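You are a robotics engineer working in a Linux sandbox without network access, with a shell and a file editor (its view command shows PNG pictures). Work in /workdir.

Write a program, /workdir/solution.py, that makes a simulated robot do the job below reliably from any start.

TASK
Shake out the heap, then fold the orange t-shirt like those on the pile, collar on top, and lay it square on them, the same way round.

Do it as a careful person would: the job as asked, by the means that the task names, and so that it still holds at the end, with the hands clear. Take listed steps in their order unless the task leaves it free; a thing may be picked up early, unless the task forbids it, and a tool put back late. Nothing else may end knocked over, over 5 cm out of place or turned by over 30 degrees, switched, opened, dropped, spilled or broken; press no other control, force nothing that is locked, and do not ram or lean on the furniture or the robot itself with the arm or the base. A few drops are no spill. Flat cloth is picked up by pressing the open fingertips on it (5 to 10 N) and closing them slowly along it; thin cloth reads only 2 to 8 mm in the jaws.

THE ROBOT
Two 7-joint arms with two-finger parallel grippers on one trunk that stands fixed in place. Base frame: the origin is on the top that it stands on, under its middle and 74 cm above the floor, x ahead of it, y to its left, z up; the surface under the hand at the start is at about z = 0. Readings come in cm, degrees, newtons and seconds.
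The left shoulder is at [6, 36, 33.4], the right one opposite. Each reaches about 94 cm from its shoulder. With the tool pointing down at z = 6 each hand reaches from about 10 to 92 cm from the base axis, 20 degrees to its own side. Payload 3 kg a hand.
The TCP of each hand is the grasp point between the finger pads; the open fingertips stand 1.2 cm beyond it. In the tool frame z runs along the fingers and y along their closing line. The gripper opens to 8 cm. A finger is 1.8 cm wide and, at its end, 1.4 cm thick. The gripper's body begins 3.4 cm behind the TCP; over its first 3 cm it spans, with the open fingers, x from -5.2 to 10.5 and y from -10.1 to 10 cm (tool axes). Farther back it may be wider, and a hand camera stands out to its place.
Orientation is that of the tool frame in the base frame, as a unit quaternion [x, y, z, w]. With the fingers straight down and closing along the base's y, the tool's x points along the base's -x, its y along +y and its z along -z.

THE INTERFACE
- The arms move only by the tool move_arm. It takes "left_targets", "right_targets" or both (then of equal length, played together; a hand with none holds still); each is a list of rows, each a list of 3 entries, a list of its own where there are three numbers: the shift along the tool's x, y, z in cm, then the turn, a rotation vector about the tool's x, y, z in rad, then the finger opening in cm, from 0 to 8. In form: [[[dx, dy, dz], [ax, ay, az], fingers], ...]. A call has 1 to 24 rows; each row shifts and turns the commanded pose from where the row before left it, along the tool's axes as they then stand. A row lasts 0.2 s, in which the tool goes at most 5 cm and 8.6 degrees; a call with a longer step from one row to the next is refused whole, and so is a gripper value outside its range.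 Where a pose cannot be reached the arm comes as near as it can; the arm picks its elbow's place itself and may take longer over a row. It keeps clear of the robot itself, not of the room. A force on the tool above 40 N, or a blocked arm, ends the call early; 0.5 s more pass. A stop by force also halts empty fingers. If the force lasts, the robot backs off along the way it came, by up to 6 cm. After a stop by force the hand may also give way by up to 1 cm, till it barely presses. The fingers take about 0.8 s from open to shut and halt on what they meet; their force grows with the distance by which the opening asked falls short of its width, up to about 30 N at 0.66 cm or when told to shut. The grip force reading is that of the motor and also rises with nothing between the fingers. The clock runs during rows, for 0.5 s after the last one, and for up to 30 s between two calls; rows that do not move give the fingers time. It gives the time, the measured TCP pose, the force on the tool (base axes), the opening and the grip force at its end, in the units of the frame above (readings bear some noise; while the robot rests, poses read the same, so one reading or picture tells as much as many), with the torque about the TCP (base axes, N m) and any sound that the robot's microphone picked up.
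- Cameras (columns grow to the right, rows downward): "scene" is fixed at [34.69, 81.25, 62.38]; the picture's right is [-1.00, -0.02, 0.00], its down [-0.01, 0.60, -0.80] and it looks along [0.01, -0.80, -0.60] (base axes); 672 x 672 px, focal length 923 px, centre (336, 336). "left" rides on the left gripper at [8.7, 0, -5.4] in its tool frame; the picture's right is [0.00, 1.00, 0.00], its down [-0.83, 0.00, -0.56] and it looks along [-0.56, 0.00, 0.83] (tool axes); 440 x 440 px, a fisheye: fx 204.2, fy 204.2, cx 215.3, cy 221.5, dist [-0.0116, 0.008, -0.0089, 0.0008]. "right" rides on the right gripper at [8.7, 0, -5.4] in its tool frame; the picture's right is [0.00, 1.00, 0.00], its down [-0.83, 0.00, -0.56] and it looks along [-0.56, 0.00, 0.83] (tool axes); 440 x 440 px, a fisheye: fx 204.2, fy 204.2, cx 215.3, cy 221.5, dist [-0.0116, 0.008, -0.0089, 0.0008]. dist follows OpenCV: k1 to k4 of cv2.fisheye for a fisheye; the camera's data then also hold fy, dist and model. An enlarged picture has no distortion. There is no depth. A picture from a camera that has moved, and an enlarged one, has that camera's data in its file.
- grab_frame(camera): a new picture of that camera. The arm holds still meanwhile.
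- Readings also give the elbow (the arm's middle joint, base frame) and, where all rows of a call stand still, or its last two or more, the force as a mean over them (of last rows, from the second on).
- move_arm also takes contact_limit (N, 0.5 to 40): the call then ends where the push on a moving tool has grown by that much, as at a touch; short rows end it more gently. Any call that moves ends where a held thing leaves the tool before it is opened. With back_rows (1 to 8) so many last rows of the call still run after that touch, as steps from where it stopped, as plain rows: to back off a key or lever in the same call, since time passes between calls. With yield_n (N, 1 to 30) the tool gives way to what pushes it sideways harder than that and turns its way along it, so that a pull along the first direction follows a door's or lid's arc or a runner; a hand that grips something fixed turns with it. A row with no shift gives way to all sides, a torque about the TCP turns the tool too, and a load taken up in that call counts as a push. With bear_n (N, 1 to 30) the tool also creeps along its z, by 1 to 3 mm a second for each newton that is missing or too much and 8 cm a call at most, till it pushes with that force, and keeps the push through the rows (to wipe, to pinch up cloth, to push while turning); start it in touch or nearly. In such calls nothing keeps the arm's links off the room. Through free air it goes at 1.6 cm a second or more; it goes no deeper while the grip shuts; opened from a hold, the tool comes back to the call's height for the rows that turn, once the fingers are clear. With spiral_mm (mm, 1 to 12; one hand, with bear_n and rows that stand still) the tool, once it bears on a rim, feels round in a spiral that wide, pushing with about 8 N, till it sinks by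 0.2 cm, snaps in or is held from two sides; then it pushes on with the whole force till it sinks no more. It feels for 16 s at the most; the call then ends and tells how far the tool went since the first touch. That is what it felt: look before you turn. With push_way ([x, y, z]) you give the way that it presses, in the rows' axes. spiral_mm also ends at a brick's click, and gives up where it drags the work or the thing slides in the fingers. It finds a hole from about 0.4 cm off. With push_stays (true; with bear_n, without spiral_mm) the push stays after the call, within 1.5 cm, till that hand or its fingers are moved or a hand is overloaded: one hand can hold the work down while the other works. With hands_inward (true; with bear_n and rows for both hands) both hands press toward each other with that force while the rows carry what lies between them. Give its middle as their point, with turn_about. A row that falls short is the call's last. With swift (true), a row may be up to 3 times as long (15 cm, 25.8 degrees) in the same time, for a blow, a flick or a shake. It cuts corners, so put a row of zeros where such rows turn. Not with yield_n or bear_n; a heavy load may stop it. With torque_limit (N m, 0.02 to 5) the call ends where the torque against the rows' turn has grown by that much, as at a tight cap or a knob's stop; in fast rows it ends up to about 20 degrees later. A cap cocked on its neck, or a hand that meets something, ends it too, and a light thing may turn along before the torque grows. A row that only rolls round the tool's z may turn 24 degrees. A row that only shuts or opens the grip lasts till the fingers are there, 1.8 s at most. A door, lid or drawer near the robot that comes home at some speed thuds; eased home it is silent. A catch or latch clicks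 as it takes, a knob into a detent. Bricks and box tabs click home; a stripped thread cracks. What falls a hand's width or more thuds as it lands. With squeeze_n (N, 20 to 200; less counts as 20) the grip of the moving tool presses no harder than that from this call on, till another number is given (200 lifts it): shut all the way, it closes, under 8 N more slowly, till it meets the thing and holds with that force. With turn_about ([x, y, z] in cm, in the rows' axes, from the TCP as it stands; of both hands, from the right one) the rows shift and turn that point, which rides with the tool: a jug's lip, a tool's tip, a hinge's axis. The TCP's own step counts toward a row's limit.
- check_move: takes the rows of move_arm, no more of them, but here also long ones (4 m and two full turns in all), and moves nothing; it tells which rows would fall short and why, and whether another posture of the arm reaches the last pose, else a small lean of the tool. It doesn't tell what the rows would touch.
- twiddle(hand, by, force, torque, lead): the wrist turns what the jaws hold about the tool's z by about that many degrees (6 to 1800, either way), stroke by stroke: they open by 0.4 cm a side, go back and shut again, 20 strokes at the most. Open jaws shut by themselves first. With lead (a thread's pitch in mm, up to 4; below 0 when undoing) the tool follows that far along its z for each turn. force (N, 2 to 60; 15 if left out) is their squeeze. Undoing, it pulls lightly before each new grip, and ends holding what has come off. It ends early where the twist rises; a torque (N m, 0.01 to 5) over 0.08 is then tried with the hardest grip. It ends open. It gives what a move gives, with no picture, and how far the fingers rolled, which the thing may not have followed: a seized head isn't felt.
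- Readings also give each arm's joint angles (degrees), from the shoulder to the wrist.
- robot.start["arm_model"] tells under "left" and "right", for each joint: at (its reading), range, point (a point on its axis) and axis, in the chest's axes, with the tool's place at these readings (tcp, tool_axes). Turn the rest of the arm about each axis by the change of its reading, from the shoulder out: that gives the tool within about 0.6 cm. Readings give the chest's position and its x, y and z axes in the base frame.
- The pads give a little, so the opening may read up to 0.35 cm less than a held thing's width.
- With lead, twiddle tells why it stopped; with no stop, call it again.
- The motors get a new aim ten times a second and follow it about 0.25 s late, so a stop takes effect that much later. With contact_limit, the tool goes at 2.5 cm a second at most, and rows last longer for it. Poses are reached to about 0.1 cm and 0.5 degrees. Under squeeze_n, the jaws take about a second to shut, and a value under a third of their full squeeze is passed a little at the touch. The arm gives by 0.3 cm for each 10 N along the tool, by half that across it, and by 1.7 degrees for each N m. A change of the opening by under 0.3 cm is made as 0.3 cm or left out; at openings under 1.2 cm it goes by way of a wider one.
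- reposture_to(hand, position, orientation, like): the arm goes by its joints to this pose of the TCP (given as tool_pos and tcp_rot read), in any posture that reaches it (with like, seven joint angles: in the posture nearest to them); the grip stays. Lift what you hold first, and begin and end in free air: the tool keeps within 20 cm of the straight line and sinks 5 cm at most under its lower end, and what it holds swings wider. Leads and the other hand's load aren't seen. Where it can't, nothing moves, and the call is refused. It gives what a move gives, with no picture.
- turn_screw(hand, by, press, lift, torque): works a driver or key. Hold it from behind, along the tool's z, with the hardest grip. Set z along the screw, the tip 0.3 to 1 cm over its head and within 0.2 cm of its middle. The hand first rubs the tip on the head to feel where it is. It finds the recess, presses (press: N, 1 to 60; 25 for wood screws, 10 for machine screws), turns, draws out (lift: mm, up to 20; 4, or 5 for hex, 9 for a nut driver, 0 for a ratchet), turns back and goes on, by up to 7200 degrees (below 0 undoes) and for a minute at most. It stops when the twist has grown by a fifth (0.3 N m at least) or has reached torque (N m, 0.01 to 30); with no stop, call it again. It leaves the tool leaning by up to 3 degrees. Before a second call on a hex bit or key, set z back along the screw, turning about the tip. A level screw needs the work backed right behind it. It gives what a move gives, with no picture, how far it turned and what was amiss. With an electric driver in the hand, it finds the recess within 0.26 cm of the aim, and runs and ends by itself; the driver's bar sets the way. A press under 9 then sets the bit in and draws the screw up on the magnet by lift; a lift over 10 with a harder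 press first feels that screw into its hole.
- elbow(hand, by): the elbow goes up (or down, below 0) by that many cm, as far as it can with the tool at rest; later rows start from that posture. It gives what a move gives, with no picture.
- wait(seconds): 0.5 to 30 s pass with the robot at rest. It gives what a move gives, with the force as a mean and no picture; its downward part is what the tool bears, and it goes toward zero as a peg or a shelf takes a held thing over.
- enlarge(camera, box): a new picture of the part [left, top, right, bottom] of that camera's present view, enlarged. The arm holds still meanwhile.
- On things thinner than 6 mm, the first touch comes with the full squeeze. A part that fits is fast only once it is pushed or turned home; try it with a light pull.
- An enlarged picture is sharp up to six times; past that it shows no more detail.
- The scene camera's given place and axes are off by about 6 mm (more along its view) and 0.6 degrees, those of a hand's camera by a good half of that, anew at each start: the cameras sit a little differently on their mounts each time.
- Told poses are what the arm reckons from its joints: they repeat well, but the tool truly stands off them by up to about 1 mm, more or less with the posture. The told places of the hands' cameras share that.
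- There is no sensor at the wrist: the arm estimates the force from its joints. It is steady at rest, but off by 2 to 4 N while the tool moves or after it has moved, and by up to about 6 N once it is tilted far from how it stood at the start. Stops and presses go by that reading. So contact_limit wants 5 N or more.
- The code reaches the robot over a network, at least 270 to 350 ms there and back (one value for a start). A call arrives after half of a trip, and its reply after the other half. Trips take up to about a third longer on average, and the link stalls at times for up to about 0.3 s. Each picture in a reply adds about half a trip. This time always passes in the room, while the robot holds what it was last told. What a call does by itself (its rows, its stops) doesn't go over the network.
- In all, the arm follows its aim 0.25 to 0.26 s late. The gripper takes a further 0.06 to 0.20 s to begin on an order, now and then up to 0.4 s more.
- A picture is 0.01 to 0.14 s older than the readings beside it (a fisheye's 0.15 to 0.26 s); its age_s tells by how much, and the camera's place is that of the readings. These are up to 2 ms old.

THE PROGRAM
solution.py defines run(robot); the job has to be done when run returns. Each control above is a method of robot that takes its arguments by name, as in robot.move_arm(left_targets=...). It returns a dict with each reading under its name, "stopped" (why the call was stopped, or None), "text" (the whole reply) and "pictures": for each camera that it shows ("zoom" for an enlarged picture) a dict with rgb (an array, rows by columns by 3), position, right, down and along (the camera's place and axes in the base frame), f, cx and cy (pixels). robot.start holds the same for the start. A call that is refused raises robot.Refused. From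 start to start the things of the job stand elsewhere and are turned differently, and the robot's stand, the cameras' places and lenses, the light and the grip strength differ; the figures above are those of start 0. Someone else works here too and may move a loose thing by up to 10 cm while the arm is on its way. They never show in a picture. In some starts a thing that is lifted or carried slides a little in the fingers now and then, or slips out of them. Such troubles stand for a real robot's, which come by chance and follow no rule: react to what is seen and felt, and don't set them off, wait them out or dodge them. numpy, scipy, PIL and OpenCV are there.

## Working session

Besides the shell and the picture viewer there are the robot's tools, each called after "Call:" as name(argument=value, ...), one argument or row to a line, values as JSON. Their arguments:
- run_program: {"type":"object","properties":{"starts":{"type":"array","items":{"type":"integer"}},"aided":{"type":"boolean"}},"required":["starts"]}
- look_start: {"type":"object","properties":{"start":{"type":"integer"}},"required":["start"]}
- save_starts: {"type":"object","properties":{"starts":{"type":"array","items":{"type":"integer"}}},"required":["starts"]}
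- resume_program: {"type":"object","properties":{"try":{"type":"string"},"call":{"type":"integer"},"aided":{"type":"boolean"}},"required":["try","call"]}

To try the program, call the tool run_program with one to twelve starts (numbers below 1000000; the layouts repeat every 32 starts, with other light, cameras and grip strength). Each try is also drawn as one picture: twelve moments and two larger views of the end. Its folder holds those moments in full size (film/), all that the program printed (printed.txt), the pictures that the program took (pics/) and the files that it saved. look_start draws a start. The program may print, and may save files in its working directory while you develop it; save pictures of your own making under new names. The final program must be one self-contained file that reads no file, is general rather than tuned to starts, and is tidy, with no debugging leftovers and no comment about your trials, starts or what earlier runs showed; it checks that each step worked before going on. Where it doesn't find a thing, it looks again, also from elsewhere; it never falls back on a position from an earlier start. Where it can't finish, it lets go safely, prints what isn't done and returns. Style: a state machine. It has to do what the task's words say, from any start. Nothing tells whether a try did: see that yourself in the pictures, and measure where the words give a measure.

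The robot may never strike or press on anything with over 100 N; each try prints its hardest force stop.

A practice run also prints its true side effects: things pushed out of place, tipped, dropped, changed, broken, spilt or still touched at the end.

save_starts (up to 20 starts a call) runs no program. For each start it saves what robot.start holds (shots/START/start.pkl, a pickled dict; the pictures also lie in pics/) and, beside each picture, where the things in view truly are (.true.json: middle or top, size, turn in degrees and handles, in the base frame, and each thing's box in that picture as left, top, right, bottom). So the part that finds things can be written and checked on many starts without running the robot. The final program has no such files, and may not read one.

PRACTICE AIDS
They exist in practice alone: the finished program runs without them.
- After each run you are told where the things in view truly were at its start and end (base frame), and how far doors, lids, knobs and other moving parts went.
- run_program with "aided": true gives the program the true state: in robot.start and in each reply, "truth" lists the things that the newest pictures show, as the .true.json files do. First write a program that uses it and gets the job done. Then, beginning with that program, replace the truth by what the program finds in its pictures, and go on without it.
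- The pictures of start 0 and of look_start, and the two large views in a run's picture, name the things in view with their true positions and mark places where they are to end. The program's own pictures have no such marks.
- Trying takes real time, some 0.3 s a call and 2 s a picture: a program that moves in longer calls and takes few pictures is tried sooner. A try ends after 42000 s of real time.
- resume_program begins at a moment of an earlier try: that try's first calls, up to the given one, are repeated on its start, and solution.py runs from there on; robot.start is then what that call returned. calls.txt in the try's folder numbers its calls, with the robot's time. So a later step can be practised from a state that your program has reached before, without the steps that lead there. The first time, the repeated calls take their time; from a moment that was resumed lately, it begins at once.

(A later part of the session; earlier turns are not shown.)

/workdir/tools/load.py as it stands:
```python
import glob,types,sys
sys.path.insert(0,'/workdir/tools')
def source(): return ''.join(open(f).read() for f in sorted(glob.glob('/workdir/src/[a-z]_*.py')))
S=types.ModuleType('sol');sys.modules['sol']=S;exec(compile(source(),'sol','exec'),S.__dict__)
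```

```bash
cd /workdir; cat tools/hooks.py; cat tools/build.py; cat tools/mock.py; cat tools/mockall.sh
```

```text
# ======== dev hooks
import pickle, os, re, sys, time, copy
np.set_printoptions(precision=1, suppress=True, linewidth=200)
CFG = __CFG__
START = int(re.search(r'start(\d+)', os.getcwd()).group(1))
class Spy:
    def __init__(s, robot, n):
        s.r = robot; s.start = robot.start; s.Refused = robot.Refused; s.n = n; s.pics = []; s.tag = ''; s.t = 0; s.truth = None
    def __getattr__(s, name):
        def call(**kw):
            s.n += 1
            r = getattr(s.r, name)(**kw)
            s.t = r.get('time_s', s.t)
            for k, p in r.get('pictures', {}).items():
                s.truth = r.get('truth'); s.pics.append(dict(p, tag=s.tag, truth=s.truth, call=s.n, cam=kw.get('camera'), zoom=k == 'zoom'))
            if 'left_tool_pos' in r:
                extra = [k for k in r if 'short' in k or 'reach' in k or 'clear' in k or 'sound' in k or 'heard' in k]
                f = lambda v: ','.join('%.1f' % x for x in v)
                A = getattr(s, 'arms', None)
                open('log.txt', 'a').write(f"{s.n} {s.tag} {name} t={s.t} n={len(kw.get('left_targets') or kw.get('right_targets') or [])} " + ' '.join(
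                    f"{h[0].upper()}({f(r[h+'_tool_pos'])}) g{r[h+'_finger_gap']} F({f(r[h+'_contact_force'])}) J({','.join('%.0f'%x for x in r[h+'_joint angles'][:6])})" for h in HANDS)
                    + f" {r['stopped'] or ''} {[(k, r[k]) for k in extra] or ''}\n")
            return r
        return call
def say(*a):
    open('notes.txt', 'a').write(' '.join(str(x) for x in a) + '\n')
def shirt_truth(spy):
    for t in spy.truth or []:
        if t['name'].startswith('orange'): return t
class Stop(Exception): pass
def run(robot):
    res = CFG.get('resume')
    if res:
        d = pickle.load(open(f'/workdir/runs/{res[0]}/state{res[1]}.pkl', 'rb'))
        spy = Spy(robot, res[1]); now = robot.start; spy.start = d.pop('start'); job = Job(spy)
        first = d.pop('state'); job.arms.readings = d.pop('readings'); job.arms.aims = d.pop('aims'); job.room.__dict__.update(d.pop('room')); job.__dict__.update(thaw(d))
        job.room.pile = thaw(job.room.pile); job.arms.aims = thaw(job.arms.aims); first = CFG.get('first', first)
    else:
        spy = Spy(robot, 0); job = Job(spy); first = None
    t0 = time.time(); trail = []
    def wrap(name):
        inner = getattr(job, name)
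        def state():
            spy.tag = name
            d = {k: freeze(v) for k, v in job.__dict__.items() if k not in ('arms', 'room') and not callable(v)}
            d.update(start=spy.start, state=name, readings=job.arms.readings, aims=freeze(job.arms.aims), room=freeze(job.room.__dict__))
            pickle.dump(d, open(f'state{spy.n}.pkl', 'wb'))
            trail.append(f'{name}@{spy.n}')
            say('==', name, 'call', spy.n, 't', spy.t, 'real %.0f' % (time.time() - t0))
            if name in CFG.get('stop', ()) or sum(t.startswith(name + '@') for t in trail) > CFG.get('limit', {}).get(name, 99) or time.time() - t0 > CFG.get('real', 1e9): raise Stop
            try: return inner()
            except Trouble as e: say('   TROUBLE', e); raise
            finally:
                pickle.dump(spy.pics, open('pics.pkl', 'wb'))
                for k in ('ends', 'hem', 'spread', 'packet'):
                    if getattr(job, k, None) is not None and repr(getattr(job, k)) != seen.get(k): seen[k] = repr(getattr(job, k)); say('  ', k, re.sub(r'(\.\d\d)\d+', r'\1', seen[k]).replace('array', '').replace('np.float64', ''))
                t = shirt_truth(spy)
                if name == 'inspect_sides': say('   cuffs', [np.array(job.cuff(h)) for h in HANDS], 'over', [np.array(job.overhang(h) or []) for h in HANDS])
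                if name in ('inspect_packet', 'check') and job.packet: say('   excess %.1f' % job.packet.excess(job.shirt.outline), 'off', job.room.pile.local(job.packet.centre), 'turn %.1f' % (bearing(job.packet.forward) - bearing(job.room.pile.forward)), 'pile %.1f %.1f' % (job.room.pile.length, job.room.pile.width))
                if t: say('   open', t['lies_open'], 'top', t['top_z'])
        setattr(job, name, state)
    seen = {}
    for name in STATES: wrap(name)
    if 'setup' in globals(): setup(job, spy)
    try: job.run(first) if first else job.run()
    except Stop: pass
    print(' '.join(trail), 't', spy.t, 'real %.0f' % (time.time() - t0))
def freeze(v):
    if isinstance(v, dict): return {k: freeze(x) for k, x in v.items()}
    if type(v).__name__ == 'PlanView': return ('obj', 'PlanView', dict(origin=v.origin))
    if type(v).__name__ == 'Shape': return ('obj', 'Shape', freeze({k: (x.astype('f4') if k == 'depths' else x) for k, x in v.__dict__.items() if k not in ('mask',)}))
    if type(v).__name__ in ( 'Box', 'Aim', 'Hem', 'Spread'): return ('obj', type(v).__name__, freeze(v.__dict__))
    if isinstance(v, list): return [freeze(x) for x in v]
    return v
def thaw(v):
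    if isinstance(v, dict): return {k: thaw(x) for k, x in v.items()}
    if isinstance(v, list): return [thaw(x) for x in v]
    if isinstance(v, tuple) and len(v) == 3 and isinstance(v[0], str) and v[0] == 'obj':
        o = object.__new__(globals()[v[1]]); o.__dict__.update(thaw(v[2])); return o
    return v
STATES = ['survey', 'inspect', 'hang', 'shake_open', 'fold_across', 'inspect_sides', 'draw_sleeves', 'fold_side', 'inspect_packet', 'stack', 'check', 'recover', 'give_up']
import glob,sys
# build.py final | build.py "dict(stop=[..],resume=('013_start0',24))" [extra.py]
src=''.join(open(f).read() for f in sorted(glob.glob('/workdir/src/[a-z]_*.py')))
if sys.argv[1]!='final':
    src+=open('/workdir/tools/hooks.py').read().replace('__CFG__',sys.argv[1])
    for f in sys.argv[2:]: src+=open(f).read()
open('/workdir/solution.py','w').write(src);compile(src,'s','exec');print(len(src.split('\n')),'lines')
from load import S;from data import *;from layouts import WALL
import numpy as np,cv2,sys,time
from scipy.spatial.transform import Rotation as Rot
np.set_printoptions(precision=1,suppress=True,linewidth=200)
D=survey()
LEFT={**{i:55 for i in range(32)},4:60,8:60,10:60,21:60,7:65,14:65,18:65,30:65,16:70}
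HALF=[(0,.8),(3,.55),(5,0),(6,.7),(13.5,4.3),(23.5,10.5),(19.5,18.3),(15.6,17)]
def flat(L,l=None,r=None):
    side=lambda w:[(v,u) for u,v in HALF]+[(L,15.6)] if w is None else [(v,u) for u,v in HALF[:4]]+[(2.2,w),(L,w)]
    return np.array(side(l)+[(v,-u) for v,u in side(r)[::-1]])
PULL=True
class Mock:
    class Refused(Exception): pass
    def __init__(m,s):
        m.start=start(s);m.s=s;m.r={k:v for k,v in m.start.items() if k not in('pictures','arm_model')};m.rows=0;m.calls=0;m.log=[]
        m.tc={h:S.PlanView(m.start['pictures'][h],0,(22,48,-10,50)).table_colour for h in S.HANDS}
        v=S.PlanView(D[s][1],4,(10,WALL[s]-1,LEFT[s]-132,0),m.tc['right']);m.pile=v.blobs(v.teal(),200)[0].outline
        v=S.PlanView(D[s][1],8,(10,WALL[s]-1,LEFT[s]-132,0),m.tc['right']);m.pot=v.blobs(v.orange(),50)[0].outline
        t=thing(D[s][0],'orange');t0=thing(D[0][3],'orange');v=S.PlanView(D[0][3],.6,(20,64,10,54),S.PlanView(start(0)['pictures']['left'],0,(22,48,-10,50)).table_colour)
        o=v.blobs(v.orange(),100)[0].outline-t0['centre'][:2];a=np.radians(S.bearing(np.subtract(t['neck'],t['centre']))-S.bearing(np.subtract(t0['neck'],t0['centre'])))
        m.shirt=o@np.array([[np.cos(a),np.sin(a)],[-np.sin(a),np.cos(a)]])+t['centre'][:2];m.z=.6;m.print=False
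    def move_arm(m,left_targets=None,right_targets=None,**k):
        if m.job.trail: m.trail=list(m.job.trail)
        m.calls+=1;m.rows+=len(left_targets or right_targets);r=dict(m.r);f=3 if k.get('swift') else 1
        for h,rows in(('left',left_targets),('right',right_targets)):
            if not rows: continue
            assert len(rows)<=24
            p=np.array(r[h+'_tool_pos']);R=Rot.from_quat(r[h+'_tcp_rot'])
            for d,a,g in rows:
                assert np.linalg.norm(d)<=5*f and np.degrees(np.linalg.norm(a))<=8.6*f and 0<=g<=8,(d,a,g)
                p=p+R.apply(d);R=R*Rot.from_rotvec(a)
                if g>.35 and r[h+'_finger_gap']<.35: m.rel[h]=p.copy();m.log.append((m.job.state,'rel',h,p,R))
                r[h+'_finger_gap']=max(g,.3)
            if 'bear_n' in k: m.log.append((m.job.state,'pin',h,p,R))
            r[h+'_tool_pos']=p.tolist();r[h+'_tcp_rot']=R.as_quat().tolist();r[h+'_elbow']=[0,0,99]
        r['stopped']=None;m.r=r
        if m.rel: m.script();m.rel={}
        return r
    rel={}
    def script(m):
        st=m.job.state;c=np.mean(list(m.rel.values()),0)[:2]
        if st=='hang': m.shirt=c+np.array([(0,-2),(6,15),(6,32),(0,44),(-4,36),(-7,20)])
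        if st=='shake_open':
            x=m.trail[-3]['left'].place[0]+2.5;L=min(31,c[0]+4-x);m.shirt=np.array([x+L,c[1]])+np.array([(0,23),(3,22),(7,15.6),(L,15.6),(L,-15.6),(7,-15.6),(3,-22),(0,-23)])*[-1,1]
        if st=='fold_across':
            x=m.trail[3]['left'].place[0];m.L=22.5;m.o=np.array([x+2.5,c[1]]);m.shirt=m.o+flat(m.L)*[1,1];m.print=False;m.w={}
            if PULL: m.shirt[:,1]=np.clip(m.shirt[:,1],c[1]-19.,c[1]+19.)
        if st=='draw_sleeves': m.shirt=m.o+flat(m.L)
        if st=='fold_side': m.w[m.job.side]=8.7;m.shirt=m.o+flat(m.L,m.w.get('left'),m.w.get('right'))
        if st=='stack': m.shirt=m.pile;m.z=5.7;m.print=True
    def elbow(m,**k): return m.r
    def reposture_to(m,**k): return m.r
    def wait(m,**k): return m.r
    def render(m,h):
        cam=m.job.arms.camera(h);u,v=np.meshgrid(np.arange(440.),np.arange(440.));x=(u-cam['cx'])/cam['f'];y=(v-cam['cy'])/cam['fy'];d=np.hypot(x,y)+1e-9;th=d*(1+.0116*d*d)
        ray=(np.sin(th)*x/d)[...,None]*cam['right']+(np.sin(th)*y/d)[...,None]*cam['down']+np.cos(th)[...,None]*cam['along']
        hit=lambda z:cam['position'][:2]+ray[...,:2]*((z-cam['position'][2])/np.minimum(ray[...,2],-1e-3))[...,None]
        P=hit(0);im=np.ones((440,440,3));im[(P[...,0]>WALL[m.s])|(P[...,1]>LEFT[m.s])|(P[...,1]<LEFT[m.s]-133)]=(1.52,1.23,1)
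        for poly,z,c in((m.pile,4,(1.1,1.33,1.15)),(m.pot,8,(1.3,.65,.4)),(m.shirt,m.z,(1.9,.95,.55))):
            T=cv2.fillPoly(np.zeros((1000,2000),'u1'),[((poly+[0,100])[:,::-1]*10).round().astype('i4')],1);Q=hit(z)
            im[cv2.remap(T,((Q[...,1]+100)*10).astype('f4'),(Q[...,0]*10).astype('f4'),0)>0]=c
        if m.print: im[np.linalg.norm(hit(0)-m.shirt.mean(0),axis=-1)<2]=(2,1.8,.5)
        return dict(cam,rgb=np.clip(im*m.tc[h],0,255).astype('u1'))
    def grab_frame(m,camera): m.calls+=1;return {'pictures':{camera:m.render(camera)}}
    def enlarge(m,camera,box): m.calls+=1;return {'pictures':{'zoom':m.render(camera)}}
def go(s,verbose=False):
    m=Mock(s);t=time.process_time();m.job=job=S.Job(m);trail=[]
    for n in ('survey', 'inspect', 'hang', 'shake_open', 'fold_across', 'inspect_sides', 'draw_sleeves', 'fold_side', 'inspect_packet', 'stack', 'check', 'recover', 'give_up'):
        if not hasattr(job,n): continue
        def w(n=n,f=getattr(job,n)):
            job.state=n;trail.append(n[:6])
            if n=='recover' or len(trail)>26: raise KeyError
            return f()
        setattr(job,n,w)
    try: job.run()
    except KeyError: pass
    print(s,'wall',WALL[s],trail[-2:],len(trail),'top %.0f,%.0f L %.0f'%(*getattr(m,'o',(0,0)),getattr(m,'L',0)),'rows',m.rows,'calls',m.calls,'cpu %.0f'%(time.process_time()-t),'|',*['%s.%s.%s(%d,%d)'%(st[-4:],k,h[0],*l) for st,k,h,p,R in m.log for z in[-R.as_matrix()[:,2]] for l in[np.round(S.unit(z[:2])*np.degrees(np.arccos(min(z[2],1))))] if np.linalg.norm(l)>22])
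    if verbose:
        for st,k,h,p,R in m.log: M=R.as_matrix();print('   ',st,k,h,p,'cam dir',M[:2,0],'lean',S.unit(-M[:2,2])*np.degrees(np.arccos(min(-M[2,2],1))))
if __name__=='__main__':
    ss=[int(a) for a in sys.argv[1:]] or range(32)
    for s in ss: go(s,len(ss)==1)
cd /workdir/tools; (OMP_NUM_THREADS=1 python3 mock.py $(seq 0 15) > /tmp/m1.txt 2>&1 &  OMP_NUM_THREADS=1 python3 mock.py $(seq 16 31) > /tmp/m2.txt 2>&1; wait); cat /tmp/m1.txt /tmp/m2.txt | grep -v "^The shirt lies" | cut -c1-${1:-330}
```

```bash
cd /workdir; ls; ls tools; ls runs 2>/dev/null | head -5
```

```text
pics
runs
shots
solution.py
src
src_v1
src_v2
src_v3
start0
tools
viz
__pycache__
armlog.py
build.py
chain.py
data.py
dev.py
final.py
fk.py
geo.py
hooks.py
lay.py
lay2.py
layouts.py
load.py
mock.py
mockall.sh
mont.py
raw.py
replan.py
rows.py
show.py
t_inspect.py
t_survey.py
tops.py
x_base.py
x_pinch.py
x_scene.py
x_self.py
x_spike.py
x_stack.py
x_var.py
002_start1
004_start0
005_start0
006_start0
007_start0
```

```bash
cd /workdir; cat tools/rows.py; cat tools/final.py; cat tools/chain.py | head -70; ls runs | tr '\n' ' '
```

```text
# rows.py RUN [starts...] : one row of plan views (zoom pics) per start -> viz/a.png
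import sys,glob,re,pickle,numpy as np,cv2
sys.path.insert(0,'/workdir/tools')
from geo import *
run=sys.argv[1]; starts=[int(a) for a in sys.argv[2:] if a.isdigit()]
opt=dict(a.split('=') for a in sys.argv[2:] if '=' in a)
s=float(opt.get('s',3.2)); tags=opt.get('tags','').split(',') if 'tags' in opt else None
x0,x1,y0,y1=[int(v) for v in opt.get('box','5,75,-35,50').split(',')]
z=float(opt.get('z',0.6)); per=int(opt.get('per',7))
dirs=sorted(glob.glob(f'/workdir/runs/{run}_start*'),key=lambda d:int(d.split('start')[1]))
rows=[]
for d in dirs:
    st=int(d.split('start')[1])
    if starts and st not in starts: continue
    try: P=pickle.load(open(d+'/pics.pkl','rb'))
    except Exception: continue
    ims=[]
    for k,p in enumerate(P):
        last=k+1==len(P) or P[k+1]['call']!=p['call']+1
        if not (p['zoom'] or (last and p['tag']!='survey' and opt.get('all'))): continue
        if tags and p['tag'] not in tags: continue
        im=grid(top(p,z,x0,x1,y0,y1,s),x0,x1,y0,y1,s) if opt.get('grid','1')=='1' else top(p,z,x0,x1,y0,y1,s)
        cv2.putText(im,f"{st} {p['tag']}@{p['call']}",(3,im.shape[0]-6),0,0.5,(255,255,255),1)
        ims.append(im)
    ims=ims[int(opt.get('skip',0)):][:int(opt.get('n',99))]
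    if opt.get('flow'): rows+=ims
    elif ims: rows.append(ims[-per:] if opt.get('tail') else ims[:per])
if opt.get('flow'): rows=[rows[i:i+per] for i in range(0,len(rows),per)]
n=max(map(len,rows)); blank=np.zeros_like(rows[0][0])
out=np.vstack([np.hstack(r+[blank]*(n-len(r))) for r in rows])
cv2.imwrite('/workdir/viz/a.png',out[...,::-1]);print(out.shape)
# final.py RUN.. : last look at the pile, redrawn from above, with the pile's true outline (white), +-2.5 (grey) and true corners
import sys,glob,pickle,numpy as np,cv2
sys.path.insert(0,'/workdir/tools')
from geo import *
opt=dict(a.split('=') for a in sys.argv[1:] if '=' in a); s=float(opt.get('s',14)); per=int(opt.get('per',4)); z=float(opt.get('z',6.0))
ims=[]
for run in [a for a in sys.argv[1:] if '=' not in a]:
  for d in sorted(glob.glob(f'/workdir/runs/{run}*'),key=lambda d:int(d.split('start')[1])):
    try: P=[p for p in pickle.load(open(d+'/pics.pkl','rb')) if p['tag'] in('check','adjust') and p['cam']=='right']
    except Exception: continue
    P=[p for p in P if p['zoom']] or P
    for p in (P if opt.get('all') else P[-1:]):
        import data
        st=int(d.split('start')[1]); T=data.thing(p,'teal') or data.pile(st%32); O=data.thing(p,'orange')
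        c=np.array(T['centre'][:2]); a=np.radians(T['yaw']+90); f=np.array([np.cos(a),np.sin(a)]); l=np.array([-f[1],f[0]])
        u=16-np.arange(int(32*s))/s; v=15-np.arange(int(30*s))/s; U,V=np.meshgrid(u,v,indexing='ij')
        X=c+U[...,None]*f+V[...,None]*l
        uu,vv=project(p,np.dstack([X,np.full_like(U,z)])); im=cv2.remap(p['rgb'],uu.astype('f4'),vv.astype('f4'),cv2.INTER_LINEAR)
        px=lambda a,b:(int((15-b)*s),int((16-a)*s))
        for g,col in((0,(255,255,255)),(2.5,(140,140,140)),(-2.5,(140,140,140))):
            cv2.rectangle(im,px(11.45+g,9.45+g),px(-11.45-g,-9.45-g),col,1)
        if O:
            for k,q in enumerate(O['own_corners']+[O['neck']]):
                r=np.array(q[:2])-c; cv2.circle(im,px(r@f,r@l),3,(0,255,255),-1); cv2.putText(im,'HHSSN'[k]+'%.1f'%q[2],px(r@f,r@l),0,.4,(0,255,255),1)
        cv2.putText(im,d.split('/')[-1]+f"@{p['call']}"+(f" top {O['top_z']}" if O else ''),(3,im.shape[0]-6),0,.5,(255,255,0),1); ims.append(im)
while len(ims)>per and len(ims)%per: ims.append(0*ims[0])
out=np.vstack([np.hstack(ims[i:i+per]) for i in range(0,len(ims),per)])
cv2.imwrite('/workdir/viz/a.png',out[...,::-1]);print(out.shape)
# rough 2D chain model of the shirt hanging from the hands, to choose lay paths
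import numpy as np,cv2,sys
N=21;L=40.;d=L/(N-1)
def sim(paths,drag=(1.0,0.03),bend=0.02,curl=0.0,T=None):
    B=len(paths);dt=0.004;T=T or max(len(p) for p in paths)*.2+.8
    X=np.zeros((B,N,2));X[:,:,0]=np.array([p[0][0] for p in paths])[:,None];X[:,:,1]=np.array([p[0][1] for p in paths])[:,None]-d*np.arange(N)
    V=0*X;h=X[:,0].copy();h2=h.copy();out=[]
    w=np.ones(N);w[0]=0
    for k in range(int(T/dt)):
        t=k*dt;aim=np.array([[np.interp(t-.1,.2*np.arange(len(p)),np.array(p)[:,j]) for j in(0,1)] for p in paths])
        h+=(aim-h)*dt/.075;h2+=(h-h2)*dt/.075
        tg=np.gradient(X,axis=1);tg/=np.linalg.norm(tg,axis=2,keepdims=True);n=tg[...,::-1]*[1,-1];vn=(V*n).sum(2,keepdims=True)
        V+=dt*(np.array([0,-981.])-drag[0]*V-drag[1]*np.abs(vn)*vn*n)
        V[:,-1,0]+=dt*curl;V[:,-4,0]-=dt*curl
        P=X+dt*V;P[:,0]=h2
        lap=P[:,:-2]-2*P[:,1:-1]+P[:,2:];P[:,1:-1]+=2*bend*lap;P[:,2:]-=bend*lap;P[:,1:-2]-=bend*lap[:,1:]
        pen=np.zeros((B,N))
        for it in range(12):
            for o in(0,1):
                a=np.arange(o,N-1,2);e=P[:,a+1]-P[:,a];l=np.linalg.norm(e,axis=2,keepdims=True);c=e*(1-d/l)/(w[a]+w[a+1])[None,:,None]
                P[:,a]+=c*w[a][None,:,None];P[:,a+1]-=c*w[a+1][None,:,None]
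            q=np.maximum(-P[...,1],0);P[...,1]+=q;dx=P[...,0]-X[...,0];P[...,0]-=np.clip(dx,-.6*q,.6*q)
        V=(P-X)/dt;X=P
        if k%25==0: out.append(X.copy())
    return np.array(out)
def rows(pts):
    out=[pts[0][:2]]
    for x,z,n in pts[1:]:
        a=np.array(out[-1]);out+=[tuple(a+(np.array([x,z])-a)*(i+1)/n) for i in range(n)]
    return out
def draw(O,names,s=3.2):
    ims=[]
    for b,nm in enumerate(names):
        im=np.full((int(62*s),int(70*s),3),255,'u1');px=lambda P:np.stack([(P[:,0]+22)*s,(59-P[:,1])*s],1).astype('i4')
        cv2.line(im,(int(22*s),0),(int(22*s),999),(200,200,200))
        for k in range(len(O)): cv2.polylines(im,[px(O[k,b])],False,(int(255-255*k/len(O)),160,int(255*k/len(O))),1)
        cv2.polylines(im,[px(O[-1,b])],False,(0,0,0),2);F=O[-1,b]
        cv2.putText(im,f"{nm} tip {F[-1,0]:.1f} min {F[:,0].min():.1f}",(2,12),0,.4,(0,0,0),1);ims.append(im)
    return np.hstack(ims)
H=40
VAR={
 'old':[(16,54),(0,H+4.5,5),(0,H+4.5,8),(4,H-3.5,3),(20,H-19.5,6),(30,H-29.5,4)],
 'V1':[(18,H+8),(0,H+3,4),(4.4,H+1.5,1),(8.4,H-1,1),(30,H-26,7)],
 'V2':[(18,H+8),(0,H+2,4),(3.3,H-1.3,1),(30,H-29,8)],
 'V3':[(18,H+8),(0,H+3,2),(0,H+2,1),(3.3,H-1.3,1),(30,H-31,9)],
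 'V4':[(18,H+8),(0,H+3,2),(2,H-5,1),(8,H-13,1),(24,H-29,5)],
 'V5':[(22,H+6),(0,H+4,2),(0,H-2,1),(4,H-13,1),(20,H-30,3)],
 'V6':[(18,H+10),(0,H+1,3),(1,H-3,1),(5,H-8,1),(26,H-30,6)],
}
if __name__=='__main__':
    out=[]
    for drag,curl in(((.5,.01),0),((1,.03),600),((3,.06),600)):
        out.append(draw(sim([rows(v) for v in VAR.values()],drag,curl=curl),VAR))
    cv2.imwrite('/workdir/viz/a.png',np.vstack(out))
002_start1 004_start0 005_start0 006_start0 007_start0 007_start16 007_start29 007_start6 008_start1 008_start10 008_start11 008_start12 008_start13 008_start2 008_start3 008_start4 008_start5 008_start7 008_start8 008_start9 009_start0 010_start0 011_start0 011_start14 011_start15 011_start16 011_start17 011_start18 011_start19 011_start20 011_start21 011_start6 012_start22 012_start23 012_start24 012_start25 012_start26 012_start27 012_start28 012_start29 012_start30 012_start31 013_start0 013_start1 013_start14 013_start16 013_start17 013_start19 013_start22 013_start27 013_start3 013_start4 013_start6 013_start7 014_start22 015_start22 016_start22 017_start22 018_start22 019_start22 020_start22 021_start32 021_start35 021_start38 021_start39 021_start41 021_start43 021_start46 021_start48 021_start50 021_start54 021_start61 021_start62 022_start107 022_start139 022_start171 022_start203 022_start235 022_start267 022_start299 022_start75 023_start320 023_start323 023_start327 023_start329 023_start330 023_start331 023_start334 023_start336 023_start338 023_start342 023_start349 023_start350 024_start3 
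```

```bash
cd /workdir; python3 tools/rows.py 021 s=2.6 per=8 grid=0 box=5,72,-30,50
```

```text
(2088, 1664, 3)
```

View /workdir/viz/a.png

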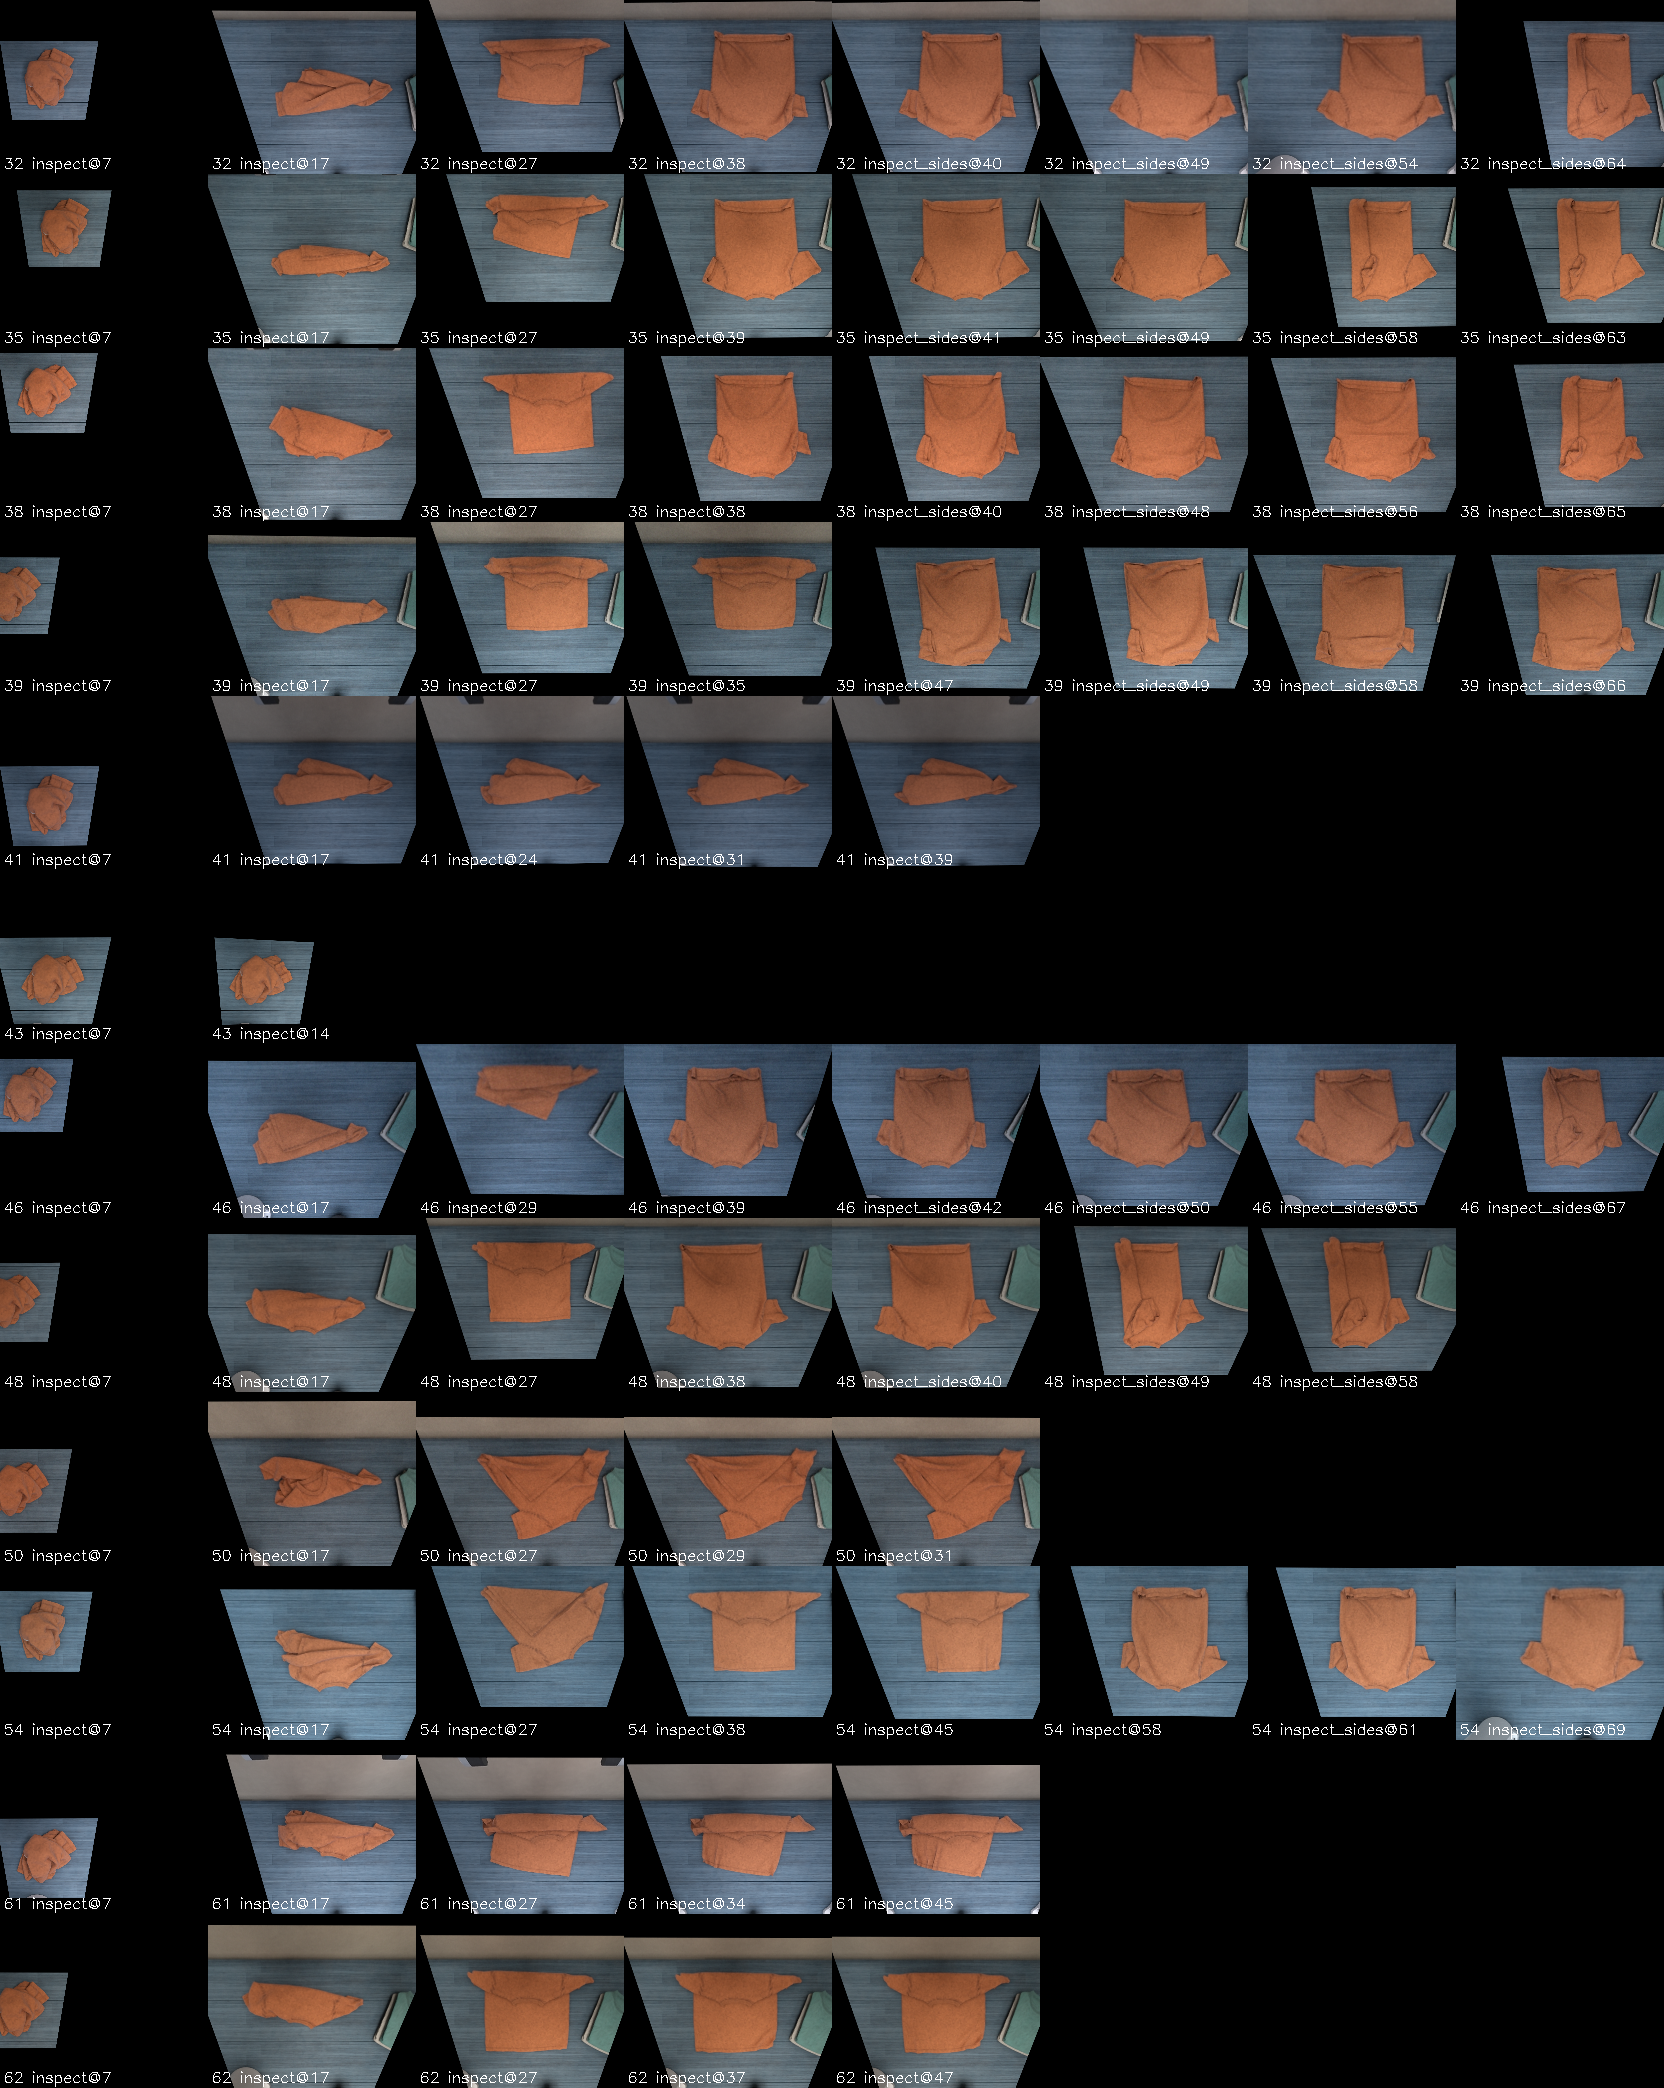

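```bash
cd /workdir; python3 tools/rows.py 023 s=2.6 per=9 grid=0 box=5,72,-30,45 skip=1
```

```text
(2088, 1755, 3)
```

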